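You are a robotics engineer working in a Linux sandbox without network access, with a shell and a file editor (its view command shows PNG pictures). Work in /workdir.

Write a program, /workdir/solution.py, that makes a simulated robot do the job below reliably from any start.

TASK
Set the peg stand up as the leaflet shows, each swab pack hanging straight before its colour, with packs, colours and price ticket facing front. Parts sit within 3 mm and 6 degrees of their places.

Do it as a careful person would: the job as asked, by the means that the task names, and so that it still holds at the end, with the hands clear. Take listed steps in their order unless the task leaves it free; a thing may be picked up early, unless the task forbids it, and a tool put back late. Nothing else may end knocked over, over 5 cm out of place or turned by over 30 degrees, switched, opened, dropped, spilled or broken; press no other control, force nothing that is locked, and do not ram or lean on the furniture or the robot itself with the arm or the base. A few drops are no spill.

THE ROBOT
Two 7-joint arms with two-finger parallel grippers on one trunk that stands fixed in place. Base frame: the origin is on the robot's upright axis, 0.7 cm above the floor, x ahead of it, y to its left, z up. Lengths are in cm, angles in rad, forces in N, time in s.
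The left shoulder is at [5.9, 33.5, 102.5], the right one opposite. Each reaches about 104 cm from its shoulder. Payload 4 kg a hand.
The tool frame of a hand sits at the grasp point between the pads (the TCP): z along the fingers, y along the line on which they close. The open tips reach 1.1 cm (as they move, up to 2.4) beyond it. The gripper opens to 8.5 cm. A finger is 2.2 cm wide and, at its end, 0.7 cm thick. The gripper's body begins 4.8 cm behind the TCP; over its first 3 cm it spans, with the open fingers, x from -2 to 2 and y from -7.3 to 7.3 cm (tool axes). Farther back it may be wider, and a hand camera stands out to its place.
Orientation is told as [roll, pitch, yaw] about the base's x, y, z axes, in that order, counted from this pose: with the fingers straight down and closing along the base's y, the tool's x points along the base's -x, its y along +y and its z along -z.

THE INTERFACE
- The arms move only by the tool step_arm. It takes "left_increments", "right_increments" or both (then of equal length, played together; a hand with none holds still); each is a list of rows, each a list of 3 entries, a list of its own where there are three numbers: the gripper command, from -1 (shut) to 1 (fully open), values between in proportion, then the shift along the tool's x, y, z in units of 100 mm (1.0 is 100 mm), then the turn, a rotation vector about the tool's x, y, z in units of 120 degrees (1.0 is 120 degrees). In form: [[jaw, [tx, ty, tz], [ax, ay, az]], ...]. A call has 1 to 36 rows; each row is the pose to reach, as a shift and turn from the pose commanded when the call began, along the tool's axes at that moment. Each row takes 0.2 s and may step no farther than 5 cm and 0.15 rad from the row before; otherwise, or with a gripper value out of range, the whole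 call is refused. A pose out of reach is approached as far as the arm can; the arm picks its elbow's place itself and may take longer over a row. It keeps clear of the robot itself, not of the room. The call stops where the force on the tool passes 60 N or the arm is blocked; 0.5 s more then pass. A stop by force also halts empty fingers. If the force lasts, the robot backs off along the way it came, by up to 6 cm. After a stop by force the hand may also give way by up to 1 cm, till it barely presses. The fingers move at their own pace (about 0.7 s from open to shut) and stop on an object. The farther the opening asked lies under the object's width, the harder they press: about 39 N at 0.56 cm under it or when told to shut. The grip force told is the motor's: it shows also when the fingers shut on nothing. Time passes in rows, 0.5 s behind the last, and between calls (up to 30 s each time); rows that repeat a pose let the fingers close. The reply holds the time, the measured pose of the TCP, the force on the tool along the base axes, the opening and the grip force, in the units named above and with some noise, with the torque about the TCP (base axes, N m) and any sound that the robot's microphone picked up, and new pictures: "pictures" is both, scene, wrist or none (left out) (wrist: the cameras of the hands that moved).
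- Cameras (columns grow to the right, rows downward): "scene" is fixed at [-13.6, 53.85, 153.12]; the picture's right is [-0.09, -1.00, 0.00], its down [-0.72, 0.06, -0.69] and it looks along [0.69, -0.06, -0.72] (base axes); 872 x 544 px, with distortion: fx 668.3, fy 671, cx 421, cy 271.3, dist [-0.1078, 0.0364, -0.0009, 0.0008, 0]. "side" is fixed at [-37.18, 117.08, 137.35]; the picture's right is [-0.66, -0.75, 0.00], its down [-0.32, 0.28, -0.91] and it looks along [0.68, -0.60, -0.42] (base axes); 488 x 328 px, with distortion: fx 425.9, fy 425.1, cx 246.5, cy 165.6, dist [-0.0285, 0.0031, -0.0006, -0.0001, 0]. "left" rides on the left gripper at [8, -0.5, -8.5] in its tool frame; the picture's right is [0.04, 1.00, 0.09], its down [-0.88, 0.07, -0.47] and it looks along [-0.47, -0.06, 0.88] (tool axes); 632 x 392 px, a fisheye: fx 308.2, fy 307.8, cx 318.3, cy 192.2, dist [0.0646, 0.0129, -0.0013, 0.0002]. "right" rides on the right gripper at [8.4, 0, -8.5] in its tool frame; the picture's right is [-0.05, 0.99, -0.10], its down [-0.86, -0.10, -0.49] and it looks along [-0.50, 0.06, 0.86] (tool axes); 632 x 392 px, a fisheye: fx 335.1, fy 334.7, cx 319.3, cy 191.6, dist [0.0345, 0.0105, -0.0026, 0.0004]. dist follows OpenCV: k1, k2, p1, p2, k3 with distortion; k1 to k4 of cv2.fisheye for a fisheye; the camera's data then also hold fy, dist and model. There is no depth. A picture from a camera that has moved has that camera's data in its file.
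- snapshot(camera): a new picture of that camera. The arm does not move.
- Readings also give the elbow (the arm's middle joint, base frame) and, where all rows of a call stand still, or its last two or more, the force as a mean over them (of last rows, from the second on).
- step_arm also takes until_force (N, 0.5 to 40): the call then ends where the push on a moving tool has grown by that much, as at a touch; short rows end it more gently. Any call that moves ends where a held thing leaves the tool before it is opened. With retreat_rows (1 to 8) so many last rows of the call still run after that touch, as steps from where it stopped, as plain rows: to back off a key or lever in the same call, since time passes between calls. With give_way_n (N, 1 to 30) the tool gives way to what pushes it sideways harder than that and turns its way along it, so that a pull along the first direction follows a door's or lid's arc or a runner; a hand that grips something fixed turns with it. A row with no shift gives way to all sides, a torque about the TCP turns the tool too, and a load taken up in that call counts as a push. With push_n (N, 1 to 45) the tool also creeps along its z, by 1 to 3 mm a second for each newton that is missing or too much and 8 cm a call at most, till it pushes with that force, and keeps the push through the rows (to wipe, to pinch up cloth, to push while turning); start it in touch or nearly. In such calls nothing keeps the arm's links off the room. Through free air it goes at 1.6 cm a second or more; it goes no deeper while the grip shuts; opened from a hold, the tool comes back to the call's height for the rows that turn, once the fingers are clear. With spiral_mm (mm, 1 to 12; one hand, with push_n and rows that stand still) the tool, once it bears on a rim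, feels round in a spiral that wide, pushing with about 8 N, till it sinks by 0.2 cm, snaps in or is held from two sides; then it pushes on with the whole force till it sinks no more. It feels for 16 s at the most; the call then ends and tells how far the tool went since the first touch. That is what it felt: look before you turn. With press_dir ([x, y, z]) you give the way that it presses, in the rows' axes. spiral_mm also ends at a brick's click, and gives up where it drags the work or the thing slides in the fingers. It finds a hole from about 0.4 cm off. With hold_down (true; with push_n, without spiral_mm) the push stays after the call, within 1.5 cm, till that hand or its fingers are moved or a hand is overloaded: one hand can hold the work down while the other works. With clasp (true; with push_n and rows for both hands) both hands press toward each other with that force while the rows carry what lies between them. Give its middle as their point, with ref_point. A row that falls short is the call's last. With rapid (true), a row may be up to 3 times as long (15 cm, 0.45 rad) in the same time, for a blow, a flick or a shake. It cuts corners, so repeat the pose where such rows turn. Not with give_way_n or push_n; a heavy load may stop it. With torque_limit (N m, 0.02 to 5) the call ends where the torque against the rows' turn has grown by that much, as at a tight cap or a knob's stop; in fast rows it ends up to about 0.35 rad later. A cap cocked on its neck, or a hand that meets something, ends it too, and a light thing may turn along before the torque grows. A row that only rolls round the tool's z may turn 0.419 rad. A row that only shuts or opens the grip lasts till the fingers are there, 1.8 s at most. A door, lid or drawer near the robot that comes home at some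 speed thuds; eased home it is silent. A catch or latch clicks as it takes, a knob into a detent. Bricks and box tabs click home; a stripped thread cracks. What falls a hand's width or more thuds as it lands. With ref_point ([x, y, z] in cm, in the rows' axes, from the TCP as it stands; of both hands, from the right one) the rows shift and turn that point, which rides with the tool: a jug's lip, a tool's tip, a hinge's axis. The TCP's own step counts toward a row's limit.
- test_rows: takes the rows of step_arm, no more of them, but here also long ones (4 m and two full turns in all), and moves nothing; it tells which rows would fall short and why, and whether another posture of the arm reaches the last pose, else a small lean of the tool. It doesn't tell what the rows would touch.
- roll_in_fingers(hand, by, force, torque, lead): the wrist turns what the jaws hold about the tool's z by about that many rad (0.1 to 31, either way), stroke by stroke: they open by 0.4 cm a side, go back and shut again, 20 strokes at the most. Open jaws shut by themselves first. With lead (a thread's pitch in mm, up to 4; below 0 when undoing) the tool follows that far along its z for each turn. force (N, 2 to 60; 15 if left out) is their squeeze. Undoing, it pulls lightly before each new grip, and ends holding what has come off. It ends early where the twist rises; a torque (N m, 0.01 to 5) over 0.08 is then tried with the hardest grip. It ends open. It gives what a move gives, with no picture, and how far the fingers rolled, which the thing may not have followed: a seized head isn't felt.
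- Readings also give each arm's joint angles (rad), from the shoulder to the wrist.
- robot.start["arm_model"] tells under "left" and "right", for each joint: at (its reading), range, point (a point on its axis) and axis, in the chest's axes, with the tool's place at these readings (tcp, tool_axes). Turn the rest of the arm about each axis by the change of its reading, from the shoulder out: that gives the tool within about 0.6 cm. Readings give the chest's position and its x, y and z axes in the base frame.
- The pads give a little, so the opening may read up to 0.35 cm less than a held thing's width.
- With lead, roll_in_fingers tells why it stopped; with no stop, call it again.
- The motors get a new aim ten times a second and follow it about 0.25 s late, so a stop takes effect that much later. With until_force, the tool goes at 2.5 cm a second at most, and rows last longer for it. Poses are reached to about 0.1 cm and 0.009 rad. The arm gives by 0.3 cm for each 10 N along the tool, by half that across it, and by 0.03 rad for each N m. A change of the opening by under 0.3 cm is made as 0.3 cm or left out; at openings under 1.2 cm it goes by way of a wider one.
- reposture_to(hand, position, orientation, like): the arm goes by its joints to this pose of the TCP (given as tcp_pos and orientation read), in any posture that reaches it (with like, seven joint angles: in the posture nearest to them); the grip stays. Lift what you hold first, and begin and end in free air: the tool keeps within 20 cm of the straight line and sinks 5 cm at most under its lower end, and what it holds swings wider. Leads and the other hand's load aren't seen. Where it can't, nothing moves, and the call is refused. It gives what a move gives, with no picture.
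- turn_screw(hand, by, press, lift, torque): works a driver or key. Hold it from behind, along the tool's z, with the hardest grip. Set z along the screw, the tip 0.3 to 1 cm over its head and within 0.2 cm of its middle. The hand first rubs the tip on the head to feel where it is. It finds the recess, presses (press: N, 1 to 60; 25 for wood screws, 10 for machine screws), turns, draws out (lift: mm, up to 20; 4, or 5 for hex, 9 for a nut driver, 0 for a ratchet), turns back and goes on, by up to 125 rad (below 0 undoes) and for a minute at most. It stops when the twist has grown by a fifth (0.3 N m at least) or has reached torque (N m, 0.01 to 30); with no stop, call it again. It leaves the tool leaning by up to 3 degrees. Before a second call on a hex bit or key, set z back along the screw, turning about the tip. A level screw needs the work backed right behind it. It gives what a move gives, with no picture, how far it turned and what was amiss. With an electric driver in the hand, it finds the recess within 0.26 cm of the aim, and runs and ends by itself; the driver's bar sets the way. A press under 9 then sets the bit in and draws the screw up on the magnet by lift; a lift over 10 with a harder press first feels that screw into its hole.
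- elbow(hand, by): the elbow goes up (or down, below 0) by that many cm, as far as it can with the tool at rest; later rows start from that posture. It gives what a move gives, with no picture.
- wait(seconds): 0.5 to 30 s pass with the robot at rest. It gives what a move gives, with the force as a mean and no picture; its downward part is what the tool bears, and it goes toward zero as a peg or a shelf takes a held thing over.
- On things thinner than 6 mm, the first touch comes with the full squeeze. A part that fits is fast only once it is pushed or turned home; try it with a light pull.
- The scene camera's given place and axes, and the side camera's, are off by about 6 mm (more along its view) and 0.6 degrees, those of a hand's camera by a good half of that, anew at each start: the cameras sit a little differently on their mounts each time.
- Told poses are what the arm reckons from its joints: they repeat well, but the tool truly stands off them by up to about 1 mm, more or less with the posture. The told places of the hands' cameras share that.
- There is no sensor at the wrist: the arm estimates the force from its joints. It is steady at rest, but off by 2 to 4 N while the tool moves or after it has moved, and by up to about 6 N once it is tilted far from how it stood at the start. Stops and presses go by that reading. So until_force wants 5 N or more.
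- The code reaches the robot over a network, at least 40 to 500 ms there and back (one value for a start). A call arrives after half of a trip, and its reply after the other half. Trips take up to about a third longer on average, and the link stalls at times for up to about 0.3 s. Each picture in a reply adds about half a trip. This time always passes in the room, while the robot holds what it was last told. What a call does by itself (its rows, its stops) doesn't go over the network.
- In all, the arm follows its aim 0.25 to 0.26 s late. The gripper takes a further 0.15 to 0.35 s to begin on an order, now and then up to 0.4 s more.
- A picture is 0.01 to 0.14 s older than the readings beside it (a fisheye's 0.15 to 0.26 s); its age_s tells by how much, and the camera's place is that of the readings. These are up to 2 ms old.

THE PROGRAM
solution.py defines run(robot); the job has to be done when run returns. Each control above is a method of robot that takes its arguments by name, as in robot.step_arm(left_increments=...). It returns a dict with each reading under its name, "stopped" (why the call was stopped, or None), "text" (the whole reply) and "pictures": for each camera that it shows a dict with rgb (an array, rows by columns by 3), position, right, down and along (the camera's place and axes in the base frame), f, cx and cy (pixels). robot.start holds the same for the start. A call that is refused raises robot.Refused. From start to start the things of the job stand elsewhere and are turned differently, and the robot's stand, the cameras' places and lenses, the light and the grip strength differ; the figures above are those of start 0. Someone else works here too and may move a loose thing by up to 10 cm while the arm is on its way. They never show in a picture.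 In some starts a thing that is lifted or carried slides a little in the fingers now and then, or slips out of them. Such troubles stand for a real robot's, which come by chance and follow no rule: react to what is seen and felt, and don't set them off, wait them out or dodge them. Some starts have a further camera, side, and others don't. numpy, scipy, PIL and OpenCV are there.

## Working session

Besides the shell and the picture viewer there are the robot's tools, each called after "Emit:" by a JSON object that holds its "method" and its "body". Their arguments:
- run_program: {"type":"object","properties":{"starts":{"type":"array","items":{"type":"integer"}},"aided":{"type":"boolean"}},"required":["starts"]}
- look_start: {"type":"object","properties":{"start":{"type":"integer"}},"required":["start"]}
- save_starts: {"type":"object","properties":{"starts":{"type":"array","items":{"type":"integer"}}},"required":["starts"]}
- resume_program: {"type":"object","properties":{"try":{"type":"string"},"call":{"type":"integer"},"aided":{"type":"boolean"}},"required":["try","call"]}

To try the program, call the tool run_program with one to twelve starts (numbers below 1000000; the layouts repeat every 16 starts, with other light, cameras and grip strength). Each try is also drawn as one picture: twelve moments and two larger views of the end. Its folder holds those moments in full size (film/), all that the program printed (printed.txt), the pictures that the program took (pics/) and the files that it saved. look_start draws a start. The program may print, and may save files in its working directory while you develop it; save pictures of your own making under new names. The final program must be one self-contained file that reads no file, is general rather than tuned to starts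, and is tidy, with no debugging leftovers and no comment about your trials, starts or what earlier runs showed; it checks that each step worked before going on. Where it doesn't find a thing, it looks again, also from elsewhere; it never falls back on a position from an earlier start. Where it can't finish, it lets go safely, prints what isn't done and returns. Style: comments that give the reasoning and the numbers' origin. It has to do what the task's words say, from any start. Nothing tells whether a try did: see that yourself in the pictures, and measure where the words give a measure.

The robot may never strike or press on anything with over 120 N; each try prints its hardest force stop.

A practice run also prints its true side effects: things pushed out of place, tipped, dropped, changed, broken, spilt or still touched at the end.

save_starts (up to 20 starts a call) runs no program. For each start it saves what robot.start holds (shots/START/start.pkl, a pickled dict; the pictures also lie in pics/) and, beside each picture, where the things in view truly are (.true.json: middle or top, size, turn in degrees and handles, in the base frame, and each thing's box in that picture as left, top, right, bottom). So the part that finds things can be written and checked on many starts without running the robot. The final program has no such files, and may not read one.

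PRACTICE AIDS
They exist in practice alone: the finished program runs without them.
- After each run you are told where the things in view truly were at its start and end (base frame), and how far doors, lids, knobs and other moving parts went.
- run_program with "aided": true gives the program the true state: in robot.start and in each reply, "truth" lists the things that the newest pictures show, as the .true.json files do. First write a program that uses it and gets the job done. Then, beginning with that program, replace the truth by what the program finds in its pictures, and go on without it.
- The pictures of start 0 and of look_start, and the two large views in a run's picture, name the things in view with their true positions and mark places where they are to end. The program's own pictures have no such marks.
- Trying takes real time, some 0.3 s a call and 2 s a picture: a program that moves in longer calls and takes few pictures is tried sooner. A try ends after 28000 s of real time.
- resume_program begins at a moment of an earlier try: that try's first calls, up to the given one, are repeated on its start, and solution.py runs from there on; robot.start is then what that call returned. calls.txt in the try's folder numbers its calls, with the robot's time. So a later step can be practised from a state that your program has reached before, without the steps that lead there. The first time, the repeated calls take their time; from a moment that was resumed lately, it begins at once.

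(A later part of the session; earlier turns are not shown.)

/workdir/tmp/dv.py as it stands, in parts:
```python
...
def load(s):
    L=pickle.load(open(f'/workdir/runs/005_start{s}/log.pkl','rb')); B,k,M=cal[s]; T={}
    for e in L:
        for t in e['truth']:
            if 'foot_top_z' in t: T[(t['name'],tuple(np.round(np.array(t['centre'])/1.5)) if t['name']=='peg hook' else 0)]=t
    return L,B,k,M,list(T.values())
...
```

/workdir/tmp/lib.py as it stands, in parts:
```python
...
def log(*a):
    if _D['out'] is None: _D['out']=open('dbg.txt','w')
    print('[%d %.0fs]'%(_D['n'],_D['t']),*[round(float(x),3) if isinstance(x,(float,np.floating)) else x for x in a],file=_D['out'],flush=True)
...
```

```bash
cd /workdir && cat src/d_arm.py src/e_bench.py
```

```text
# ---------------------------------------------------------------- the arm

FULL_OPENING = 8.5
FINGERS_DOWN = np.diag([-1.0, 1, -1])               # the tool's axes at orientation zero
ROW_STEP, ROW_ANGLE, MOST_ROWS = 3.5, 0.14, 36      # a row may go 5 cm and 0.15 rad


def tip_reach(opening):
    """How far the tips stand beyond the TCP: they swing on links, 1.1 cm open, 2.4 cm shut."""
    return np.sqrt(5.75 ** 2 - (opening / 2 - 0.55) ** 2) - 3.3


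def finger_boxes(opening):
    """Both fingers in the tool frame, as pictures show them: tip, root and the link behind it."""
    y, z = opening / 2, tip_reach(opening)
    joint, knuckle = np.array([0, y + 1.3, z - 4.3]), np.array([0, 5.5 + 0.23 * y, z - 9.9])
    finger = (Boxes.spanning((-1.1, 1.1, y, y + 0.75, z - 0.7, z),
                             (-1.1, 1.1, y, y + 1.35, z - 4.0, z - 0.7),
                             (-1.4, 1.4, y - 0.3, y + 1.5, z - 6.5, z - 4.0))
              + Boxes(frame((joint + knuckle) / 2, joint - knuckle, X),
                      (1.5, 0.85, norm(joint - knuckle) / 2 + 0.3)))
    return finger + finger.at(turn(np.pi * Z))


def hand_boxes(opening):
    """The fingers, the palm, the wrist, the plug and the housing on its sides, and the camera."""
    return finger_boxes(opening) + Boxes.spanning(
        (-2, 2, -4.3, 4.3, -10.3, -4.8), (-3.8, 3.8, -3.8, 3.8, -34, -10.3),
        (-5.4, -3, -1.7, 1.7, -12, -8.4), (3, 7.7, -4.6, 4.6, -16.5, -14.1),
        (5.5, 10.5, -2, 2, -12.3, -7.8))


class Arm:
    """The left arm, which does the whole job, and its last readings."""

    def __init__(self, robot):
        self.robot, self.jaw = robot, 1.0
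        self.note(robot.start)
        model = robot.start["arm_model"]["left"]
        points = np.array(model["point"] + [model["tcp"]]) + robot.start["chest position"]
        self.shoulder = np.r_[points[0, :2], points[1, 2]]
        self.upper, self.fore, self.hand = (norm(points[i + 2] - points[i]) for i in (1, 3, 5))
        self.limits = np.array(model["range"])

    def note(self, reply):
        spin = Rotation.from_euler("xyz", reply["left_orientation"]).as_matrix()
        self.tool = self.aim = pose(reply["left_tcp_pos"], spin @ FINGERS_DOWN)
        self.opening = reply["left_width"]
        self.force = np.array(reply["left_contact_force"])
        self.joints = np.array(reply["left_joint angles"])
        self.stopped = reply["stopped"]

    # -- what the arm can reach

    def wrist(self, T):
        """The wrist's place, from the shoulder, with the tool at T."""
        return T[:3, 3] - self.hand * T[:3, 2] - self.shoulder

    def posture(self, T, like=None):
        """The handiest joint angles for T and their strain; None and infinity if out of reach.

        The arm is taken as ball joint, hinge, ball joint (true to about 1 cm), with turns about
        z and y by turns. The third joint is free, so its values are tried one by one.
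        """
        w = self.wrist(T)
        bend = (w @ w - self.upper ** 2 - self.fore ** 2) / (2 * self.upper * self.fore)
        if abs(bend) > 0.98:
            return None, np.inf
        q3 = np.linspace(-1.5, 1.5, 31)
        q4 = np.full_like(q3, np.arccos(bend))
        out, aside = self.fore * np.sin(q4) * (np.cos(q3), np.sin(q3))
        ahead = np.sqrt(np.maximum(w[0] ** 2 + w[1] ** 2 - aside ** 2, 0))
        q2 = np.arctan2(ahead, w[2]) - np.arctan2(out, self.upper + self.fore * bend)
        q1 = np.arctan2(aside, ahead) - heading(w)
        forearm = (Rotation.from_euler("ZY", np.c_[-q1, q2])
                   * Rotation.from_euler("ZY", np.c_[q3, q4]))
        M = forearm.inv().as_matrix() @ T[:3, :3]
        q5, q7 = np.arctan2(M[:, 1, 2], M[:, 0, 2]), np.arctan2(-M[:, 2, 1], M[:, 2, 0])
        q6 = np.arccos(M[:, 2, 2].clip(-1, 1))
        q = np.r_[np.c_[q1, q2, q3, q4, q5, q6, q7],
                  np.c_[q1, q2, q3, q4, wrap(q5 + np.pi), -q6, wrap(q7 + np.pi)]]
        strain = np.where(np.tile(ahead, 2) > 3, self.strain(q), np.inf)
        best = np.argmin(strain if like is None else strain + 2 * ((q - like) ** 2).sum(1))
        return (q[best], strain[best]) if np.isfinite(strain[best]) else (None, np.inf)

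    def strain(self, q):
        """Low with the elbow up, the forearm unrolled and every joint far from its ends."""
        spare = np.minimum(q - self.limits[:, 0], self.limits[:, 1] - q)
        near_end = (np.maximum(0.5 - spare, 0) ** 2).sum(-1)
        strain = q[..., 2] ** 2 + 0.5 * q[..., 4] ** 2 + 0.03 * q[..., 6] ** 2 + 12 * near_end
        return np.where(spare.min(-1) > 0.03, strain, np.inf)

    def within_reach(self, T):
        """T, shifted level as far as needed for an elbow that is neither straight nor folded."""
        w = self.wrist(T)
        least, most = (np.sqrt(max(d ** 2 - w[2] ** 2, 15 ** 2))
                       for d in (26.5, self.upper + self.fore - 2))
        out = norm(w[:2])
        return pose(level(heading(w)) * (np.clip(out, least, most) - out)) @ T

    # -- moving

    def play(self, poses, **options):
        """Run through the poses, one a row; False if something stopped the arm.

        Rows count from the pose last commanded, the aim. It is known as long as the arm got there.
        """
        for first in range(0, len(poses), MOST_ROWS):
            goals = poses[first:first + MOST_ROWS]
            rows = [[self.jaw, (S[:3, 3] / 10).tolist(), (rotvec(S) / np.radians(120)).tolist()]
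                    for S in inv(self.aim) @ goals]
            self.note(self.robot.step_arm(left_increments=rows, **options))
            if self.stopped:
                return False
            if self.is_at(goals[-1]):
                self.aim = goals[-1]
        return True

    def line(self, *goals, step=ROW_STEP, angle=ROW_ANGLE, **options):
        """Go straight from goal to goal."""
        legs = zip((self.aim,) + goals, goals)
        return self.play([T for A, B in legs for T in between(A, B, step, angle)], **options)

    def is_at(self, T):
        return norm(T[:3, 3] - self.tool[:3, 3]) < 0.8 and norm(rotvec(inv(T) @ self.tool)) < 0.05

    def grip(self, opening):
        self.jaw = float(np.clip(2 * opening / FULL_OPENING - 1, -1, 1))
        self.play([self.aim] * 2)

    def swing(self, A, B):
        """Poses from A to B round the shoulder, turning the way that the last joint allows."""
        def split(T):
            across = np.cross(-Z, T[:3, 2])
            lean = unit(across) * np.arctan2(norm(across), -T[2, 2])
            outward = heading(self.wrist(T))        # where the last joint is in mid range
            twist = outward + wrap(heading((turn(-lean) @ T)[:3, 0]) - outward)
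            place = T[:3, 3] - self.shoulder
            return np.r_[lean, twist, heading(place), norm(place[:2]), place[2]]

        a, b = split(A), split(B)
        d = b - a
        length = norm([d[4] * max(a[5], b[5]), d[5], d[6]])
        n = int(max(length / ROW_STEP, (norm(d[:3]) + abs(d[3])) / ROW_ANGLE)) + 1
        return [self.within_reach(pose(self.shoulder + v[5] * level(v[4]) + v[6] * Z) @ turn(v[:3])
                                  @ frame((0, 0, 0), -Z, level(v[3])))
                for v in np.linspace(a, b, n + 1)[1:-1]] + [B]

    def reposture(self, T, joints):
        """Go to T by the joints, ending near these angles; nothing moves if that is refused."""
        spin = Rotation.from_matrix(T[:3, :3] @ FINGERS_DOWN).as_euler("xyz")
        log("reposture", self.joints, joints, self.is_at(T))  #dev
        with contextlib.suppress(self.robot.Refused):
            self.note(self.robot.reposture_to(hand="left", position=T[:3, 3].tolist(),
                                              orientation=spin.tolist(), like=joints.tolist()))


# ---------------------------------------------------------------- looking and getting about

# Poses of the hand in the board's frame: place, the side that the camera is on, and the fingers'
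# lean toward that side (degrees). The survey keeps 5 cm over the panel, the tallest part. The
# views of the foot differ in side and lean as much as they can, which shows how the camera sits.
SURVEY = (((-12, -15, 25), 180, 15), ((-36, -12, 25), 180, 15), ((-28, 11, 26), 90, 0),
          ((0, -2, 27), 90, 15), ((24, -6, 25), 90, 20), ((6, -14, 25), 0, 10))
FOOT_VIEWS = (((4, 0, 9), 0, -15), ((0, 0, 10), 0, 25), ((-2, 0, 10), 90, 10),
              ((0, 0, 10), 180, 25), ((-4, 0, 9), 180, -15))
AREA = np.array([(-56, -22), (44, 24)])     # where parts may be: the board and the bench round it


def hand_pose(place, side, lean):
    side, lean = level(np.radians(side)), np.radians(lean)
    return frame(place, side * np.sin(lean) - Z * np.cos(lean), side)


class Thing:
    """A part at a pose."""

    def __init__(self, part, T, merit=1.0):
        self.part, self.pose, self.merit = part, T, merit

    @property
    def middle(self):
        return apply(self.pose, self.part.middle)

    @property
    def solid(self):
        return self.part.solid.at(self.pose)


class Bench:
    """What is known of the workplace, and the ways to look at it and to move over it."""

    def __init__(self, robot):
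        self.robot, self.arm = robot, Arm(robot)
        self.mount, self.white = np.eye(4), (200, 200, 200)
        self.lens = inv(self.arm.tool) @ View(robot.start["pictures"]["left"]).told
        self.board, self.kit = None, Kit(0.97)
        self.loose, self.built = [], []
        self.load = None                    # the Thing in the hand, with its pose in the tool frame

    def obstacles(self, but=None):
        things = [thing.solid for thing in self.loose + self.built if thing is not but]
        return sum(things, self.kit.fittings.at(self.board))

    def body(self):
        """The hand with what it holds, in the tool frame."""
        return hand_boxes(self.arm.opening) + (self.load.solid if self.load else NO_BOXES)

    def room(self, poses):
        """The least room that the hand and its load have at these poses."""
        body, around = self.body(), self.obstacles() + (self.kit.leaflet + self.kit.ground).at(self.board)
        return min(body.at(T).gap(around) for T in poses)

    def go(self, goal):
        """Go to a pose in free air: directly if it is near and the way is clear, else over the top
        of everything, which is safe even if something has been moved meanwhile."""
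        arm = self.arm
        wanted = arm.posture(goal)[0]
        if wanted is None:
            raise Failed("a pose is out of reach")
        way = arm.swing(arm.aim, goal)
        near = norm(goal[:3, 3] - arm.aim[:3, 3]) < 30 and arm.strain(arm.joints) < 2
        if not near or self.room(way) < min(2.5, self.room([arm.aim, goal]) - 0.2):
            def raised(T):
                return arm.within_reach(shift(z=max(height - T[2, 3], 0)) @ T)

            corners = self.body().corners()
            height = self.obstacles().corners()[:, 2].max() + 3.5 - min((corners @ T[2, :3]).min() for T in way)
            start, over = raised(arm.aim), raised(goal)
            self.follow([start] + arm.swing(start, over))
            # Left to itself the arm drifts toward its joints' ends; set it right while up here.
            posture = arm.posture(over, like=wanted)[0]
            if posture is not None and (not arm.is_at(over) or abs(arm.joints - posture).max() > 0.7):
                arm.reposture(over, posture)
            if not arm.is_at(over):
                raise Failed("the arm did not get over its goal")
            way = [goal]
        self.follow(way + [goal])
        if not arm.is_at(goal):
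            raise Failed("the arm fell short of its goal")

    def follow(self, way):
        if not self.arm.line(*way):
            raise Failed(f"the arm was stopped on its way ({self.arm.stopped})")

    # -- pictures

    def look(self):
        picture = self.robot.snapshot(camera="left")["pictures"]["left"]
        return View(picture, self.arm.tool, self.arm.opening).correct(self.mount, self.white)

    def tour(self, poses):
        """Pictures from those of the poses that can be reached, each raised till it has room."""
        views = []
        for T in poses:
            for up in range(0, 20, 3):
                goal = self.arm.within_reach(shift(z=up) @ T)
                if self.room([goal]) > 3 and self.arm.posture(goal)[1] < 3:
                    self.go(goal)
                    views.append(self.look())
                    break
        return views

    def viewpoint(self, target, direction, distance):
        """A handy pose with the camera that way from the target, as near as there is room for."""
        outward = np.degrees(heading(target - self.arm.shoulder))
        options = []
        for far, side, lean in itertools.product((0, 4, 9, 15), range(-120, 121, 30), (-15, 0, 15, 30, 45)):
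            T = hand_pose((0, 0, 0), outward + side, lean)
            T[:3, 3] = target + (distance + far) * unit(direction) - (T @ self.lens)[:3, 3]
            # The target shows best a little above the picture's middle, clear of the fingers.
            across, down, _ = unit(apply(inv(T @ self.lens), target))
            if abs(across) < 0.55 and abs(down + 0.08) < 0.25:
                cost = (self.arm.posture(T)[1] + far / 6 + across ** 2 + 8 * (down + 0.08) ** 2
                        + 0.15 * norm(rotvec(inv(T) @ self.arm.tool)))
                options.append((cost, T))
        for cost, T in sorted(options, key=lambda option: option[0]):
            if cost < 6 and self.room([T, shift(z=8) @ T]) > 3 and np.allclose(self.arm.within_reach(T), T):
                return T
        return None

    def look_at(self, target, directions, distance):
        views = []
        for direction in directions:
            T = self.viewpoint(target, direction, distance)
            views += self.tour([] if T is None else [T])
        return views

    # -- the board and the camera

    def fit_foot(self, views, reaches):
        """Fit the foot's pose, the kit's scale and the camera's mount to all the views at once."""
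        def board(x):
            return self.board @ shift(*x[:3]) @ turn(x[3] * Z)

        x, share = fit(self.kit.foot, views, lambda x: board(x) @ np.diag([1 + x[4]] * 3 + [1]),
                       (3, 3, 2, 0.06, 0.03) + (0.4,) * 3 + (0.007,) * 3, reaches,
                       sum((thing.solid for thing in self.loose), NO_BOXES), lambda x: nudge(x[5:]))
        self.board, self.kit, self.mount = board(x), Kit(self.kit.scale * (1 + x[4])), nudge(x[5:])
        log("foot", x, share, self.kit.scale, self.board[:3, 3], np.degrees(heading(self.board[:3, 0])))  #dev
        return share

    def find_board(self):
        """Find the board roughly from the fixed cameras, then exactly from above, and its parts."""
        pictures = [View(picture) for picture in self.robot.start["pictures"].values()]
        heights = self.arm.shoulder[2] - np.arange(20, 42, 2)
        for _ in range(3):
            self.board = rough_boards(pictures, self.arm.shoulder, heights)[0]
            views = self.tour([self.board @ hand_pose(*view) for view in SURVEY])
            if views and self.fit_foot(views, (30, 22, 15, 10, 6, 4, 3, 2)) > 0.5:
                break
            pictures += views
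            self.kit, self.mount = Kit(0.97), np.eye(4)
        else:
            raise Failed("the stand's foot was not found")
        # The brighter part of the board's label, between its letters, is white paper.
        label = plane(self.board, *self.kit.scale * np.linspace((-5, -12.8), (5, -11.4), 20).T).reshape(-1, 3)
        colours = np.concatenate([sample(view.rgb, view.pixels(label)) for view in views])
        self.white = np.median(colours[colours[:, 2] >= np.quantile(colours[:, 2], 0.7)], 0)
        self.take_stock([view.correct(self.mount, self.white) for view in views])
        views += self.tour([self.board @ hand_pose(*view) for view in FOOT_VIEWS])
        self.fit_foot(views, (14, 9, 6, 4, 3, 2))

    # -- the parts

    def find(self, part, views, area):
        """Bring the list of loose things up to date for this part in this area of the board's frame."""
        def in_area(thing):
            place = apply(inv(self.board), thing.middle)[:2]
            return ((place > area[0] - 1) & (place < area[1] + 1)).all()

        self.loose = [thing for thing in self.loose if thing.part.name != part.name or not in_area(thing)]
        hook, cell, found = part.name == "hook", 0.4, []
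        # A hook may rest askew across an edge; the other parts stand on their undersides.
        doubt = (0.5, 0.5, 0.5, 0.06, 0.06, 0.06) if hook else (0.5, 0.5, 0.05, 0.02, 0.005, 0.1)
        grid = plane(np.eye(4), *(np.arange(*ends, cell) for ends in area.T))
        height = part.stances[0][1]
        grid[..., 2] = self.kit.floor(grid) + height
        for spot in spots(part.paint, views, apply(self.board, grid), cell, 7 if hook else 3):
            showing = [view for view in views if view.paint_at(part.paint, spot[None])[0, 1] > 0.5]
            nearest = sorted(showing, key=lambda view: norm(view.camera[:3, 3] - spot))[:4]
            for stance, _ in part.stances:
                T = search(part, nearest, pose(spot - height * Z) @ stance, 0.5 * hook)
                T, share = refine(part, nearest, T, self.obstacles(), doubt)
                found.append(Thing(part, T, share ** 2 * cover(part, nearest, T[None])[0]))
                found[-1].dev = share, nearest  #dev
        for thing in sorted(found, key=lambda thing: -thing.merit):
            if thing.merit > 0.07 and in_area(thing) and all(
                    norm(thing.middle - other.middle) > max(0.6 * part.size[0], 2.2)
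                    for other in self.loose if other.part.name == part.name):
                self.loose.append(thing)
                report(self, "found", thing, thing.dev[1], thing.dev[0], sorted([round(t.merit, 2) for t in found if norm(t.middle - thing.middle) < 2.2])[::-1][:3])  #dev

    def take_stock(self, views):
        kit, done = self.kit, [thing.part.name for thing in self.built]
        self.loose = []
        for part in (kit.panel, *kit.packs.values(), kit.ticket, kit.hook):
            if done.count(part.name) < (len(NOTCHES) if part is kit.hook else 1):
                self.find(part, views, AREA)

    def inspect(self, thing):
        """Look closely from three sides for a part where it was last seen, and round about.

        Gives the nearest such thing that is there now, or None, and the views.
        """
        part = self.kit.named(thing.part.name)
        if part is self.kit.hook:
            across, target, distance = level(heading(thing.middle - self.arm.shoulder) + QUARTER), thing.middle, 20
        else:
            across, target = thing.pose[:3, 1], apply(thing.pose, 0.7 * part.size[2] * Z)
            distance = 16 + 0.5 * part.size[2]
        across = across * np.sign(across @ ((self.arm.tool @ self.lens)[:3, 3] - target))
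        views = self.look_at(target, [Z + 0.5 * across, Z, Z - 0.5 * across], distance)
        place = apply(inv(self.board), thing.middle)[:2]
        if len(views) < 2:
            raise Failed(f"there is no room to look at the {part.name}")
        self.find(part, views, (place + [[-11], [11]]).clip(*AREA))
        near = [other for other in self.loose if other.part is part and norm(other.middle - thing.middle) < 13]
        return min(near, key=lambda other: norm(other.middle - thing.middle), default=None), views
```

```bash
cd /workdir && cat src/f_job.py src/z_dev.py tmp/dv.py tmp/crops.py tmp/truth.py; ls runs tmp
```

```text
class Job(Bench):
    def run(self):
        self.find_board()
        checkpoint(self, "board")  #dev
        for t in sorted(self.loose,key=lambda t:apply(inv(self.board),t.middle)[0]):
            log('inspect',t.part.name); self.inspect(t)


import pickle, time, traceback, os, inspect as _insp
np.set_printoptions(precision=3,suppress=True,linewidth=220)
_D=dict(n=0,t=0,pics=[],truth={},k=0,out=None)
def log(*a):
    if _D['out'] is None: _D['out']=open('dbg.txt','w')
    print('[%d %.0fs]'%(_D['n'],_D['t']),*[round(float(x),3) if isinstance(x,(float,np.floating)) else x for x in a],file=_D['out'],flush=True)
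class Rec:
    def __init__(s,r): s._r=r; s.start=r.start; s.Refused=r.Refused
    def __getattr__(s,name):
        f=getattr(s._r,name)
        def call(**k):
            _D['n']+=1; d=f(**k); _D['t']=d.get('time_s',_D['t'])
            if name=='snapshot':
                a=_D['job'].arm; _D['truth']=d.get('truth',[])
                _D['pics'].append(dict(tag='/'.join(x.function for x in _insp.stack(0)[2:6]),n=_D['n'],pic=d['pictures'][k['camera']],tool=a.tool,w=a.opening,truth=d.get('truth',[])))
            else:
                extra=[l for l in d['text'].split('\n') if not l.startswith(('left','right','time_s','chest'))]
                if d['stopped'] or extra: log('   >>',str(d['stopped'])[:70],[l[:150] for l in extra if str(d['stopped'])[:20] not in l])
            return d
        return call
def _crop(v,part,T,centre,half):
    c=v.pixels(apply(T,centre)[None])[0]; k=160/half
    A=np.array([[k,0,k*(half-c[0])],[0,k,k*(half-c[1])]]); im=cv2.warpAffine((255*(v.rgb*200/v.white/255).clip(0,1)**.7).astype(np.uint8)[:,:,::-1],A,(320,320),flags=cv2.INTER_CUBIC)
    P=apply(T,part.outline(apply(inv(T),v.camera[:3,3]))[0]); P=P[~v.fingers.hide(P,v.camera[:3,3])]
    for p in v.pixels(P): cv2.circle(im,tuple(np.int32((A@np.r_[p,1])*16).tolist()),16,(255,0,255) if 'green' in part.name else (0,255,0),-1,cv2.LINE_AA,4)
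    return im
def report(job,tag,thing,views,*more):
    T=thing.pose; C=thing.part.solid.corners(); c=(C.min(0)+C.max(0))/2; mid=apply(T,c); key=thing.part.name.split()[0]
    tr=[t for t in _D['truth'] if key in t['name'].split()]; e=''
    if tr:
        t=min(tr,key=lambda t:norm(t['centre']-mid)); e='ERR %s yaw %.0f/%s tilt %.0f/%s'%(((mid-t['centre'])@job.board[:3,:3]).round(2),np.degrees(heading(T[:3,0])),t.get('yaw'),np.degrees(np.arccos(T[2,2].clip(-1,1))),t.get('tilt'))
    L=inv(job.board)@T; log('#%d'%_D['k'],tag,thing.part.name,'m%.2f'%thing.merit,L[:3,3].round(2),np.degrees(rotvec(L)).round(1),*more,e)
    for v in views[:3]:
        px=v.pixels(apply(T,C)).clip(0,(632,392)); im=_crop(v,thing.part,T,c,np.clip(abs(px-v.pixels(mid[None])).max()*1.15,30,200))
        cv2.putText(im,'%d %s'%(_D['k'],tag),(3,14),0,.5,(0,255,255),1,cv2.LINE_AA); _D.setdefault('crops',[]).append((_D['k'],tag,thing.part.name,cv2.imencode('.jpg',im)[1]))
    _D['k']+=1
def checkpoint(job,name):
    r=job.robot; job.robot=job.arm.robot=None
    for t in job.loose+job.built: t.__dict__.pop('dev',None)
    def flat(t): return None if t is None else (t.part.name,t.pose,t.merit)
    st={k:v for k,v in job.__dict__.items() if k not in('arm','kit','loose','built','load')}
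    pickle.dump((st,job.arm.__dict__,job.kit.scale,[flat(t) for t in job.loose],[flat(t) for t in job.built],flat(job.load),_D['n']),open('cp_%s.pkl'%name,'wb'))
    job.robot=job.arm.robot=r; log('CHECKPOINT',name,'cpu %.0f'%time.process_time())
def restore(path,robot):
    st,arm,k,loose,built,load,n=pickle.load(open(path,'rb')); job=Job.__new__(Job); job.__dict__.update(st); job.arm=Arm.__new__(Arm); job.arm.__dict__.update(arm); job.kit=Kit(k)
    mk=lambda t:t and Thing(job.kit.named(t[0]),*t[1:]); job.loose=[mk(t) for t in loose]; job.built=[mk(t) for t in built]; job.load=mk(load); job.robot=job.arm.robot=robot; _D['n']=n
    return job
def run(robot):
    robot=Rec(robot); job=_D['job']=restore(RESUME,robot) if RESUME else Job(robot)
    try: job.run()
    except Exception: log(traceback.format_exc()); raise
    finally:
        checkpoint(job,'end'); pickle.dump(_D['pics'],open('log.pkl','wb')); pickle.dump(_D.get('crops',[]),open('crops.pkl','wb'))
import sys; sys.path.insert(0,'/workdir/tmp')
from lib import *; import pickle,time
np.set_printoptions(precision=2,suppress=True,linewidth=200)
cal=pickle.load(open('/workdir/tmp/cal.pkl','rb'))
def load(s):
    L=pickle.load(open(f'/workdir/runs/005_start{s}/log.pkl','rb')); B,k,M=cal[s]; T={}
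    for e in L:
        for t in e['truth']:
            if 'foot_top_z' in t: T[(t['name'],tuple(np.round(np.array(t['centre'])/1.5)) if t['name']=='peg hook' else 0)]=t
    return L,B,k,M,list(T.values())
def tpose(t,k):
    T=pose(np.r_[t['centre'][:2],t['foot_top_z'][0]])@turn(np.radians(t['yaw'])*Z)
    if t['name']=='peg hook': T=T@shift(y=2.5*k)
    if 'pack' in t['name']: T=T@shift(y=.7*k)
    return T
def views(L,B,k,M):
    V=[View(e['pic'],e['tool'],e['w']).correct(M,(200,)*3) for e in L]
    P=plane(B,np.arange(-5,5,.2)*k,np.arange(-12.8,-11.4,.2)*k).reshape(-1,3)
    lab=np.concatenate([sample(v.rgb,v.pixels(P)) for v in V[:4]]); w=np.median(lab[lab[:,2]>np.quantile(lab[:,2],.6)],0)
    return [v.correct(M,w) for v in V]
def tile(ims,cols,out):
    ims=list(ims)
    while len(ims)%cols: ims.append(ims[0]*0)
    cv2.imwrite(out,np.vstack([np.hstack(ims[i:i+cols]) for i in range(0,len(ims),cols)]))
def crop(v,part,Ts,half=50,k=4,cols=((0,255,0),(0,0,255),(255,255,0)),centre=None):
    c=v.pixels(apply(Ts[0],part.solid.corners().mean(0) if centre is None else centre)[None])[0]
    A=np.array([[k,0,k*(half-c[0])],[0,k,k*(half-c[1])]]); im=cv2.warpAffine((255*(v.rgb*200/v.white/255).clip(0,1)**.7).astype(np.uint8)[:,:,::-1],A,(2*half*k,)*2,flags=cv2.INTER_CUBIC)
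    for T,col in zip(Ts,cols):
        P=part.outline(apply(inv(T),v.camera[:3,3]))[0]
        for p in v.pixels(apply(T,P)): cv2.circle(im,tuple(np.int32((A@np.r_[p,1])*16)),20,col,-1,cv2.LINE_AA,4)
    return im
import sys,pickle,cv2,numpy as np,glob,re
# crops.py 'run glob' regex-on-"k tag name" [cols]
ims=[]
for d in sorted(glob.glob('/workdir/runs/'+sys.argv[1])):
    for k,tag,name,j in pickle.load(open(d+'/crops.pkl','rb')):
        if re.search(sys.argv[2],f'{k} {tag} {name}'):
            im=cv2.imdecode(j,1); cv2.putText(im,d.split('start')[-1],(3,314),0,.5,(0,255,255),1,cv2.LINE_AA); ims.append(im)
print(len(ims)); ims=ims[:30]; cols=min(6,len(ims))
while len(ims)%cols: ims.append(ims[0]*0)
cv2.imwrite('/workdir/tmp/a.jpg',np.vstack([np.hstack(ims[i:i+cols]) for i in range(0,len(ims),cols)]))
import json,glob,numpy as np,pickle,sys
for s in map(int,sys.argv[1:]):
    T={}
    for f in glob.glob(f'shots/{s}/pics/*.true.json'):
        for t in json.load(open(f))['things']:
            T[(t['name'],tuple(t['centre']))]=t
    d=pickle.load(open(f'shots/{s}/start.pkl','rb'))
    b=[t for t in T.values() if t['name'] in('stand foot','peg stand board')]
    sc=[t for t in T.values() if t['name']=='back panel'][0]['size'][0]/19
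    if not b:
        g=[t for t in T.values() if t['name'].startswith('green')][0]
        a=np.radians(g['yaw']);R=np.array([[np.cos(a),-np.sin(a)],[np.sin(a),np.cos(a)]])
        b=dict(yaw=g['yaw'],centre=list(np.array(g['centre'][:2])-R@[30.5,-.5]*sc),foot_top_z=g['foot_top_z'])
    else: b=sorted(b,key=lambda t:t['name'])[-1]
    a=np.radians(b['yaw']);R=np.array([[np.cos(a),-np.sin(a)],[np.sin(a),np.cos(a)]])
    print('start',s,np.round(b['centre'],1),b['yaw'],'sc %.3f'%sc,b['foot_top_z'],d['left_tcp_pos'],d['right_tcp_pos'],'side' in d['pictures'])
    for k in sorted(T):
        t=T[k]
        if t is b: continue
        p=R.T@(np.array(t['centre'][:2])-b['centre'][:2])
        print('   %-12s'%t['name'][:16],np.round(p/sc,1),(t['yaw']-b['yaw']+180)%360-180,t['tilt'],np.round(np.array(t['foot_top_z'])-b['foot_top_z'][0],1))
runs:
002_start15
004_start4
005_start0
005_start1
005_start10
005_start11
005_start13
005_start14
005_start2
005_start3
005_start5
005_start6
005_start7
005_start8
006_start4
007_start4
008_start5

tmp:
a.jpg
a.png
across.py
all.py
b.jpg
cal.pkl
cal4.npy
crops.py
dv.py
g0.png
g1.png
g2.png
g3.png
lib.py
m1.py
m2.py
m3.py
meas.py
mont.py
o1.txt
o2.txt
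t1.py
t10.py
t2.py
t3.py
t4.py
t5.py
t6.py
t7.py
t8.py
t9.py
tr.py
truth.py
```

```bash
cd /workdir && cat runs/008_start5/dbg.txt | cut -c1-220; ls runs/008_start5; cat runs/008_start5/calls.txt | cut -c1-120 | head -30; python3 tmp/truth.py 0 1 2 3 4 5 6 7 8 9 10 11 12 13 14 15
```

```text
[13 23s] foot [-1.986 -1.477  0.665  0.006 -0.046 -0.366  0.086 -0.001  0.005  0.006  0.005] 0.816 0.925 [55.99  48.361 73.145] -50.642
[13 23s] #0 found panel m0.21 [-23.32   8.9    0.15] [ 0.6 -0.2  0.3] 0.782 [np.float64(0.21)] ERR [-0.09  0.05 -0.22] yaw -50/129.0 tilt 1/0
[13 23s] #1 found blue pack m0.20 [17.71 -6.94 -0.02] [   0.     0.  -178.2] 0.653 [np.float64(0.2), np.float64(0.15)] ERR [-0.04  1.51 -0.39] yaw 131/-51.0 tilt 0/0
[13 23s] #2 found green pack m0.11 [28.46 -0.19 -0.01] [-1.1  0.  -0.9] 0.7 [np.float64(0.11)] ERR [-0.09  0.03 -0.37] yaw -52/-51.0 tilt 1/0
[13 23s] #3 found orange pack m0.28 [17.66  7.07 -0.03] [ -0.   -1.2 179.2] 0.868 [np.float64(0.28), np.float64(0.26)] ERR [-0.18  1.44 -0.4 ] yaw 129/-51.0 tilt 1/0
[13 23s] #4 found ticket m0.14 [-23.27   1.74  -0.06] [   0.    1. -179.] 0.614 [np.float64(0.14), np.float64(0.14), np.float64(0.14)] ERR [ 0.02 -0.07 -0.37] yaw 130/129.0 tilt 1/0
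[13 23s] #5 found hook m0.43 [ 0.98 10.49  0.01] [  0.8   2.7 -95.7] 0.815 [np.float64(0.43), np.float64(0.17), np.float64(0.16)] ERR [-0.09  0.08 -0.23] yaw -146/-148.0 tilt 2/0
[13 23s] #6 found hook m0.23 [-36.15  -2.05  -0.92] [-2.1 -1.4 75.7] 0.832 [np.float64(0.23), np.float64(0.11), np.float64(0.1)] ERR [-0.04  0.08 -0.53] yaw 25/24.0 tilt 2/4
[13 23s] #7 found hook m0.13 [-16.26 -15.1    0.1 ] [ 67.1  72.4 -68.1] 0.678 [np.float64(0.13), np.float64(0.12), np.float64(0.05)] ERR [-0.05  0.1  -0.21] yaw 104/-73.0 tilt 91/90
[23 44s] foot [ 0.032 -0.014  0.316 -0.002 -0.    -0.248  0.021 -0.243  0.001  0.003  0.007] 0.856 0.925 [56.    48.328 73.46 ] -50.758
[23 44s] CHECKPOINT board cpu 7
[23 44s] inspect hook
[30 58s] #8 found hook m0.29 [-36.23  -2.12  -0.84] [-1.9 -2.6 74. ] 0.755 [np.float64(0.29), np.float64(0.11), np.float64(0.08)] ERR [-0.13 -0.03 -0.11] yaw 23/24.0 tilt 3/4
[30 58s] inspect panel
[36 68s] #9 found panel m0.37 [-23.33   8.78   0.13] [-0.1  0.1  0.1] 0.881 [np.float64(0.37), np.float64(0.36)] ERR [-0.01  0.08  0.07] yaw -51/129.0 tilt 0/0
[36 68s] inspect ticket
[43 78s] #10 found ticket m0.32 [-23.31   1.83   0.01] [  0.2  -0.7 179.9] 0.797 [np.float64(0.32), np.float64(0.32)] ERR [0.02 0.06 0.02] yaw 129/129.0 tilt 0/0
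[43 78s] inspect hook
[46 84s] reposture [ 0.625  0.819  1.609  1.815 -0.565  1.424 -1.553] [-0.199  0.333  0.1    1.785  0.159  1.218 -2.439] True
[51 93s] #11 found hook m0.22 [-16.22 -15.11  -0.06] [ 64.3  72.8 -69.6] 0.756 [np.float64(0.22), np.float64(0.09), np.float64(0.08)] ERR [0.01 0.09 0.07] yaw 146/-73.0 tilt 89/90
[51 93s] inspect hook
[57 109s] #12 found hook m0.35 [ 0.85 10.48 -0.06] [ -0.4   2.4 -96.5] 0.736 [np.float64(0.35), np.float64(0.22), np.float64(0.07)] ERR [-0.15  0.12  0.03] yaw -147/-148.0 tilt 2/0
[57 109s] inspect orange pack
[63 119s] #13 found orange pack m0.29 [17.71  6.87  0.01] [-0.5  0.1 -0.1] 0.911 [np.float64(0.29), np.float64(0.29)] ERR [-0.08  0.02 -0.04] yaw -51/-51.0 tilt 0/0
[63 119s] inspect blue pack
[69 130s] #14 found blue pack m0.16 [17.66 -6.85 -0.02] [  -0.2    1.3 -179.9] 0.609 [np.float64(0.16), np.float64(0.15)] ERR [-0.05  1.48 -0.08] yaw 129/-51.0 tilt 1/0
[69 130s] inspect green pack
[75 138s] #15 found green pack m0.39 [28.4  -0.1  -0.04] [-0.7  0.   0.3] 0.936 [np.float64(0.39), np.float64(0.38)] ERR [-0.11  0.02 -0.09] yaw -50/-51.0 tilt 1/0
[75 138s] CHECKPOINT end cpu 14
calls.txt
cp_board.pkl
cp_end.pkl
crops.pkl
dbg.txt
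film
film.png
log.pkl
pics
printed.txt
solution.py
1 4.3 s step_arm
2 4.6 s snapshot
3 7.4 s step_arm
4 7.7 s snapshot
5 11.6 s step_arm
6 11.9 s snapshot
7 14.9 s step_arm
8 16.1 s step_arm
9 16.3 s snapshot
10 19.0 s step_arm
11 19.2 s snapshot
12 23.3 s step_arm
13 23.6 s snapshot
14 30.4 s step_arm
15 30.6 s snapshot
16 32.7 s step_arm
17 33.0 s snapshot
18 37.1 s step_arm
19 37.4 s snapshot
20 41.4 s step_arm
21 41.6 s snapshot
22 43.7 s step_arm
23 43.9 s snapshot
24 50.1 s step_arm
25 51.8 s step_arm
26 52.0 s snapshot
27 54.3 s step_arm
28 54.6 s snapshot
29 58.5 s step_arm
30 58.7 s snapshot
start 0 [52.8 43.7 73.5] -49.0 sc 0.995 [72.2, 74.7] [33.53, 47.01, 100.47] [37.36, 4.22, 100.81] True
   back panel   [-25.    9.4] -180.0 0 [ 0.  18.8]
   blue swab pack [19.  -8.1] 0.0 0 [ 0.  11.1]
   green swab pack [30.5 -0.5] 0.0 0 [ 0.  11.1]
   orange swab pack [18.9  6.9] 0.0 0 [ 0.  11.1]
   peg hook     [-33.2  -0.8] 179.0 0 [0.  3.7]
   peg hook     [-13.2 -15.7] 20.0 0 [0.  3.7]
   peg hook     [ 12.1 -12.5] 112.0 0 [0.  3.7]
   peg stand board [0. 0.] 0.0 0 [-0.9  2.5]
   price ticket [-24.9   2. ] -180.0 0 [0.  3.9]
start 1 [51.7 53.6] -48.0 sc 0.974 [72.9, 83.8] [20.77, 78.2, 104.76] [37.15, 5.91, 98.64] True
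   back panel   [-26.8   7.7] -179.0 0 [ 0.  18.5]
   blue swab pack [19.  -7.9] 0.0 0 [ 0.  10.9]
   green swab pack [30.5 -0.5] 0.0 0 [ 0.  10.9]
   orange swab pack [19.1  7. ] 0.0 0 [ 0.  10.9]
   peg hook     [-35.1  -6.5] -158.0 0 [0.  3.7]
   peg hook     [-16.7 -12.7] 13.0 0 [0.  3.7]
   peg hook     [ -9.8 -10.6] -117.0 0 [0.  3.7]
   price ticket [-24.9   2.4] -180.0 0 [0.  3.9]
start 2 [49.2 50.6 73.3] -44.0 sc 0.968 [72.1, 74.6] [44.53, 50.75, 108.13] [37.63, 0.36, 106.94] True
   back panel   [-24.9   9.6] -180.0 0 [ 0.  18.4]
   blue swab pack [18.9 -8.4] 0.0 0 [ 0.  10.8]
   green swab pack [30.5 -1. ] 0.0 0 [ 0.  10.8]
   orange swab pack [19.   6.6] 0.0 0 [ 0.  10.8]
   peg hook     [-25.   -7.4] 0.0 0 [0.8 4.4]
   peg hook     [-16.8 -13.7] 91.0 0 [0.  3.7]
   peg hook     [-10.1 -16. ] 29.0 90 [-0.9  1.1]
   peg stand board [0. 0.] 0.0 0 [-0.9  2.5]
   price ticket [-24.9   2. ] -180.0 0 [0.  3.9]
start 3 [54.4 46.7 73.1] -51.0 sc 0.932 [71.9, 74.3] [44.62, 56.47, 107.64] [37.62, 1.29, 97.09] True
   back panel   [-25.1   9.4] -180.0 0 [ 0.  17.7]
   blue swab pack [19.1 -8.1] 0.0 0 [ 0.  10.5]
   green swab pack [30.6 -0.4] 0.0 0 [ 0.  10.5]
   orange swab pack [19.  7.] 0.0 0 [ 0.  10.5]
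   peg hook     [-43.  -8.] -113.0 0 [-0.9  2.7]
   peg hook     [  3.  -15.9] 28.0 0 [0.  3.5]
   peg hook     [ 4.1 10.7] 70.0 0 [0.  3.5]
   peg stand board [0. 0.] 0.0 0 [-0.9  2.4]
   price ticket [-25.2   1.9] -180.0 0 [0.  3.7]
start 4 [51.3 51.1 74.8] -49.0 sc 1.000 [73.5, 76.1] [46.33, 59.24, 106.06] [37.6, 1.24, 100.2] True
   back panel   [-25.    9.4] -180.0 0 [ 0. 19.]
   blue swab pack [19.1 -8.2] 1.0 0 [ 0.  11.2]
   green swab pack [30.5 -0.7] 0.0 0 [ 0.  11.2]
   orange swab pack [19.   6.8] 0.0 0 [ 0.  11.2]
   peg hook     [-24.2 -13.2] 50.0 0 [0.  3.8]
   peg hook     [-37.3  -1.6] -152.0 0 [0.  3.8]
   peg hook     [-14.3  -7.3] -17.0 0 [0.  3.8]
   peg stand board [0. 0.] 0.0 0 [-0.9  2.6]
   price ticket [-24.9   1.9] -180.0 0 [0. 4.]
start 5 [55.9 48.2 74.7] -51.0 sc 0.932 [73.4, 75.9] [41.25, 54.31, 107.64] [37.58, 1.32, 100.57] True
   back panel   [-25.1   9.4] -180.0 0 [ 0.  17.8]
   blue swab pack [19.  -8.1] 0.0 0 [ 0.  10.5]
   green swab pack [30.6 -0.4] 0.0 0 [ 0.  10.5]
   orange swab pack [19.  7.] 0.0 0 [ 0.  10.5]
   peg hook     [-19.8 -18.3] -22.0 90 [-0.8  1.1]
   peg hook     [-36.5  -2.9] 75.0 4 [-0.8  3.1]
   peg hook     [-1.4 11.5] -97.0 0 [0.  3.6]
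   peg stand board [0. 0.] 0.0 0 [-0.8  2.5]
   price ticket [-25.1   1.9] -180.0 0 [0.  3.8]
start 6 [56.9 48.7 74.2] -51.0 sc 0.953 [72.9, 75.4] [35.21, 51.58, 105.39] [37.52, 2.71, 102.38] True
   back panel   [-25.1   9.4] -180.0 0 [ 0.  18.2]
   blue swab pack [19.1 -8.1] 0.0 0 [ 0.  10.7]
   green swab pack [30.6 -0.6] 0.0 0 [ 0.  10.7]
   orange swab pack [19.   6.9] 0.0 0 [ 0.  10.7]
   peg hook     [-36.7 -11.2] -61.0 0 [0.  3.7]
   peg hook     [-41.4   3.6] -19.0 90 [-0.8  1.1]
   peg hook     [ -7.5 -17.6] -16.0 90 [-0.8  1.1]
   peg stand board [0. 0.] 0.0 0 [-0.8  2.5]
   price ticket [-25.1   1.9] -180.0 0 [0.  3.9]
start 7 [47.7 48.5 73.5] -44.0 sc 0.958 [72.3, 74.8] [45.53, 52.75, 104.66] [36.95, 6.97, 105.97] True
   back panel   [-25.1   9.3] -180.0 0 [ 0.  18.2]
   blue swab pack [19.1 -8. ] 0.0 0 [ 0.  10.7]
   green swab pack [30.5 -0.5] 0.0 0 [ 0.  10.7]
   orange swab pack [18.9  7. ] 0.0 0 [ 0.  10.7]
   peg hook     [-31.8 -14.3] -135.0 2 [-0.9  3. ]
   peg hook     [-39.6   4.2] -67.0 90 [-0.9  1. ]
   peg hook     [-11.6 -11. ] -9.0 0 [0.  3.6]
   peg stand board [0. 0.] 0.0 0 [-0.9  2.5]
   peg stand leafle [18.1 31.9] 1.0 0 [-0.9 25.7]
   price ticket [-25.1   1.8] -180.0 0 [0.  3.8]
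start 8 [48.1 47.3 73.1] -41.0 sc 0.932 [71.9, 74.3] [46.49, 56.7, 107.63] [37.63, 0.07, 105.69] True
   back panel   [-25.7   7.1] -177.0 0 [ 0.  17.7]
   blue swab pack [18.9 -8.3] 0.0 0 [ 0.  10.4]
   green swab pack [30.4 -1. ] -1.0 0 [ 0.  10.4]
   orange swab pack [19.   6.7] 0.0 0 [ 0.  10.4]
   peg hook     [-27.8 -11.7] 55.0 0 [0.  3.5]
   peg hook     [-12.4 -10.5] 59.0 0 [0.  3.5]
   peg hook     [ -0.2 -16.7] -73.0 0 [-0.9  2.7]
   peg stand board [0. 0.] 0.0 0 [-0.9  2.4]
   peg stand leafle [21.6 28.6] 1.0 0 [-0.9 25.7]
   price ticket [-25.6   3.5] -180.0 0 [0.  3.7]
start 9 [46.3 53.5 74.9] -40.0 sc 0.953 [73.7, 76.2] [36.63, 52.84, 106.29] [37.12, 6.09, 106.89] True
   back panel   [-24.9   9.6] -180.0 0 [ 0.  18.1]
   blue swab pack [19.  -8.2] 0.0 0 [ 0.  10.7]
   green swab pack [30.6 -0.8] 0.0 0 [ 0.  10.7]
   orange swab pack [19.   6.8] 0.0 0 [ 0.  10.7]
   peg hook     [-34.9  -9.7] -89.0 0 [0.  3.6]
   peg hook     [ -5.2 -13. ] 77.0 0 [0.  3.6]
   peg hook     [  6.5 -14. ] -78.0 0 [0.  3.6]
   peg stand board [0. 0.] 0.0 0 [-0.9  2.5]
   price ticket [-25.1   2.1] -180.0 0 [0.  3.8]
start 10 [43.1 53.4 74.9] -39.0 sc 0.942 [73.7, 76.1] [16.71, 66.24, 106.86] [37.4, 4.17, 101.99] True
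   back panel   [-25.1   9.4] -180.0 0 [ 0.  17.9]
   blue swab pack [19.1 -8. ] 0.0 0 [ 0.  10.6]
   green swab pack [30.6 -0.5] 0.0 0 [ 0.  10.6]
   orange swab pack [19.   6.9] 1.0 0 [ 0.  10.6]
   peg hook     [-40.1  -8.8] -11.0 0 [-0.9  2.7]
   peg hook     [-26.8 -13.6] 55.0 0 [0.  3.6]
   peg hook     [ 10.6 -12.4] -99.0 0 [0.  3.6]
   peg stand board [0. 0.] 0.0 0 [-0.9  2.4]
   price ticket [-25.1   2. ] -180.0 0 [0.  3.8]
start 11 [44.9 51.7 75.1] -46.0 sc 0.984 [73.8, 76.4] [16.87, 66.22, 106.05] [37.52, 2.73, 102.36] True
   back panel   [-26.1   7. ] 176.0 0 [ 0.  18.8]
   blue swab pack [19.  -8.3] 0.0 0 [ 0.  11.1]
   green swab pack [30.6 -1. ] 0.0 0 [ 0.  11.1]
   orange swab pack [19.1  6.7] 0.0 0 [ 0.  11.1]
   peg hook     [-30.7  -1.5] -92.0 0 [0.  3.8]
   peg hook     [-16.9 -12.4] 48.0 0 [0.  3.8]
   peg hook     [ -4.2 -12.4] -45.0 0 [0.  3.8]
   peg stand board [0. 0.] 0.0 0 [-0.8  2.6]
   price ticket [-25.    2.2] -180.0 0 [0. 4.]
start 12 [53.4 43.6 74.2] -50.0 sc 0.947 [73.0, 75.5] [41.57, 56.38, 108.84] [37.24, 5.47, 108.68] True
   back panel   [-25.1   9.5] -180.0 0 [ 0. 18.]
   blue swab pack [18.9 -8.2] 0.0 0 [ 0.  10.6]
   green swab pack [30.5 -0.6] 1.0 0 [ 0.  10.6]
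   orange swab pack [19.   6.8] 0.0 0 [ 0.  10.6]
   peg hook     [-31.6 -11.8] -54.0 0 [0.  3.6]
   peg hook     [-20.   -9.2] 141.0 0 [0.  3.6]
   peg hook     [ -2.4 -19.2] -99.0 90 [-0.9  1. ]
   peg stand board [0. 0.] 0.0 0 [-0.9  2.5]
   price ticket [-25.1   1.9] -180.0 0 [0.  3.8]
start 13 [42.4 54.7 74.4] -44.0 sc 0.937 [73.2, 75.6] [43.03, 45.62, 105.83] [37.15, 5.98, 106.56] True
   back panel   [-24.9   9.6] -180.0 0 [ 0.  17.8]
   blue swab pack [19.  -8.3] 0.0 0 [ 0.  10.5]
   green swab pack [30.6 -0.9] 0.0 0 [ 0.  10.5]
   orange swab pack [19.1  6.7] 0.0 0 [ 0.  10.5]
   peg hook     [-38.2  -7.5] -125.0 0 [0.  3.6]
   peg hook     [-26.3  -6.4] -103.0 0 [0.  3.6]
   peg hook     [-7.1 12.6] -113.0 0 [0.  3.6]
   peg stand board [0. 0.] 0.0 0 [-0.8  2.4]
   price ticket [-24.9   2.2] -180.0 0 [0.  3.8]
start 14 [45.  50.8 73.9] -42.0 sc 0.958 [72.7, 75.2] [41.83, 50.62, 98.83] [37.27, 5.16, 101.15] True
   back panel   [-23.9   7.4] -179.0 0 [ 0.  18.2]
   blue swab pack [19.  -8.2] 0.0 0 [ 0.  10.7]
   green swab pack [30.5 -0.6] 0.0 0 [ 0.  10.7]
   orange swab pack [19.   6.8] 0.0 0 [ 0.  10.7]
   peg hook     [-34.6 -17.3] -21.0 90 [-0.9  1.1]
   peg hook     [-23.4  -8.5] -145.0 0 [0.  3.6]
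   peg hook     [ -6.6 -17. ] 6.0 90 [-0.9  1.1]
   peg stand board [0. 0.] 0.0 0 [-0.9  2.5]
   price ticket [-25.    2.1] -180.0 0 [0.  3.8]
start 15 [43.1 53.8 74.4] -39.0 sc 0.953 [73.2, 75.7] [45.45, 59.89, 102.72] [36.91, 7.12, 96.14] True
   back panel   [-24.9   9.4] -180.0 0 [ 0.  18.1]
   blue swab pack [19.  -8.1] 0.0 0 [ 0.  10.6]
   green swab pack [30.5 -0.7] 0.0 0 [ 0.  10.6]
   orange swab pack [18.9  6.8] 0.0 0 [ 0.  10.6]
   peg hook     [-22.4 -13.9] 82.0 0 [0.  3.6]
   peg hook     [ -1.6 -13.9] 85.0 0 [0.  3.6]
   peg hook     [ -3.2 -10. ] -91.0 0 [0.  3.6]
   peg stand board [0. 0.] 0.0 0 [-0.9  2.5]
   peg stand leafle [17.9 33.3] -13.0 0 [-0.9 25.7]
   price ticket [-24.9   2. ] -180.0 0 [0.  3.8]
```

View /workdir/start0/pics/000_scene.png

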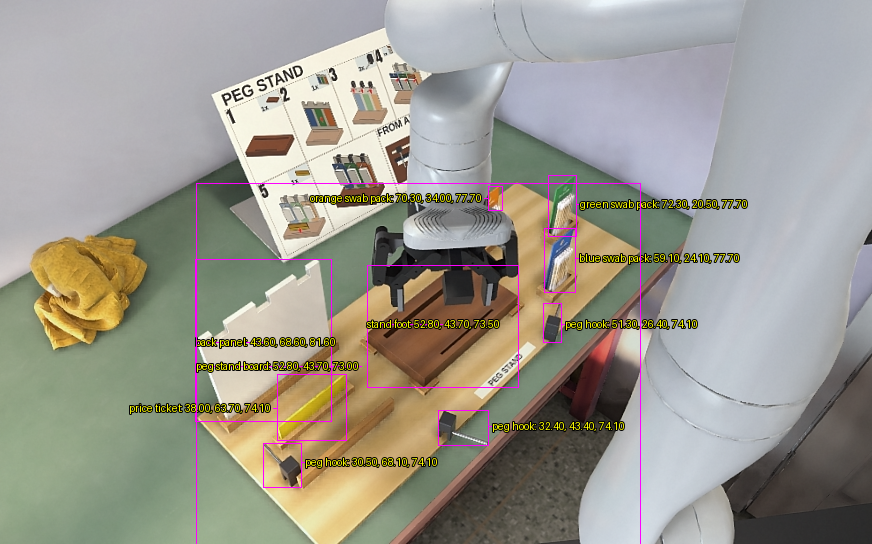

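```bash
cd /workdir && ls runs/002_start15 runs/002_start15/pics runs/004_start4/pics | head -120; cat runs/008_start5/printed.txt; python3 - <<'E'
import pickle
L=pickle.load(open('runs/008_start5/log.pkl','rb'))
for t in L[3]['truth']: print(t)
d=pickle.load(open('shots/0/start.pkl','rb')); print(d.keys())
E
```

```text
runs/002_start15:
pics

runs/002_start15/pics:
000_left.json
000_left.png
000_right.json
000_right.png
000_scene.json
000_scene.png
000_side.json
000_side.png

runs/004_start4/pics:
000_left.json
000_left.png
000_right.json
000_right.png
000_scene.json
000_scene.png
000_side.json
000_side.png
002_left.json
002_left.png
005_left.json
005_left.png
008_left.json
008_left.png
010_left.json
010_left.png
013_left.json
013_left.png
015_left.json
015_left.png
018_left.json
018_left.png
020_left.json
020_left.png
026_left.json
026_left.png
029_left.json
029_left.png
034_left.json
034_left.png
036_left.json
036_left.png
039_left.json
039_left.png
044_left.json
044_left.png
049_left.json
049_left.png
051_left.json
051_left.png
054_left.json
054_left.png
059_left.json
059_left.png
061_left.json
061_left.png
067_left.json
067_left.png
069_left.json
069_left.png
074_left.json
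074_left.png
079_left.json
079_left.png
081_scene.json
081_scene.png
{'name': 'back panel', 'centre': [48.0, 71.9, 82.3], 'size': [17.7, 0.7, 17.7], 'yaw': 129.0, 'tilt': 0, 'foot_top_z': [73.4, 91.2]}
{'name': 'peg hook', 'centre': [32.4, 72.9, 74.6], 'size': [1.9, 6.4, 3.5], 'yaw': 24.0, 'tilt': 4, 'foot_top_z': [72.6, 76.5]}
{'name': 'blue swab pack', 'centre': [61.2, 29.7, 78.7], 'size': [5.2, 1.5, 10.4], 'yaw': -51.0, 'tilt': 0, 'foot_top_z': [73.4, 83.9]}
{'name': 'peg hook', 'centre': [31.1, 51.8, 73.5], 'size': [1.9, 6.4, 3.5], 'yaw': -73.0, 'tilt': 90, 'foot_top_z': [72.6, 74.5]}
{'name': 'green swab pack', 'centre': [73.5, 25.8, 78.7], 'size': [5.2, 1.5, 10.4], 'yaw': -51.0, 'tilt': 0, 'foot_top_z': [73.4, 83.9]}
{'name': 'peg hook', 'centre': [63.4, 56.0, 75.2], 'size': [1.9, 6.4, 3.5], 'yaw': -148.0, 'tilt': 0, 'foot_top_z': [73.4, 77.0]}
{'name': 'orange swab pack', 'centre': [72.1, 38.5, 78.7], 'size': [5.2, 1.5, 10.4], 'yaw': -51.0, 'tilt': 0, 'foot_top_z': [73.4, 83.9]}
{'name': 'price ticket', 'centre': [42.6, 67.5, 75.3], 'size': [11.2, 0.3, 3.7], 'yaw': 129.0, 'tilt': 0, 'foot_top_z': [73.4, 77.2]}
{'name': 'stand foot', 'centre': [55.9, 48.2, 74.7], 'size': [20.5, 11.2, 2.4], 'yaw': -51.0, 'tilt': 0, 'foot_top_z': [73.4, 75.9]}
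{'name': 'peg stand board', 'centre': [55.9, 48.2, 74.2], 'size': [69.0, 26.1, 3.3], 'yaw': -51.0, 'tilt': 0, 'foot_top_z': [72.6, 75.9]}
{'name': 'peg stand leaflet', 'centre': [91.4, 57.5, 85.9], 'size': [42.0, 19.3, 26.5], 'yaw': -53.0, 'tilt': 0, 'foot_top_z': [72.6, 99.1]}
dict_keys(['stopped', 'text', 'time_s', 'left_tcp_pos', 'left_orientation', 'left_contact_force', 'left_wrist_torque', 'left_width', 'left_gripper_force', 'left_joint angles', 'left_elbow', 'right_tcp_pos', 'right_orientation', 'right_contact_force', 'right_wrist_torque', 'right_width', 'right_gripper_force', 'right_joint angles', 'right_elbow', 'chest position', 'chest axes', 'pictures', 'arm_model'])
```

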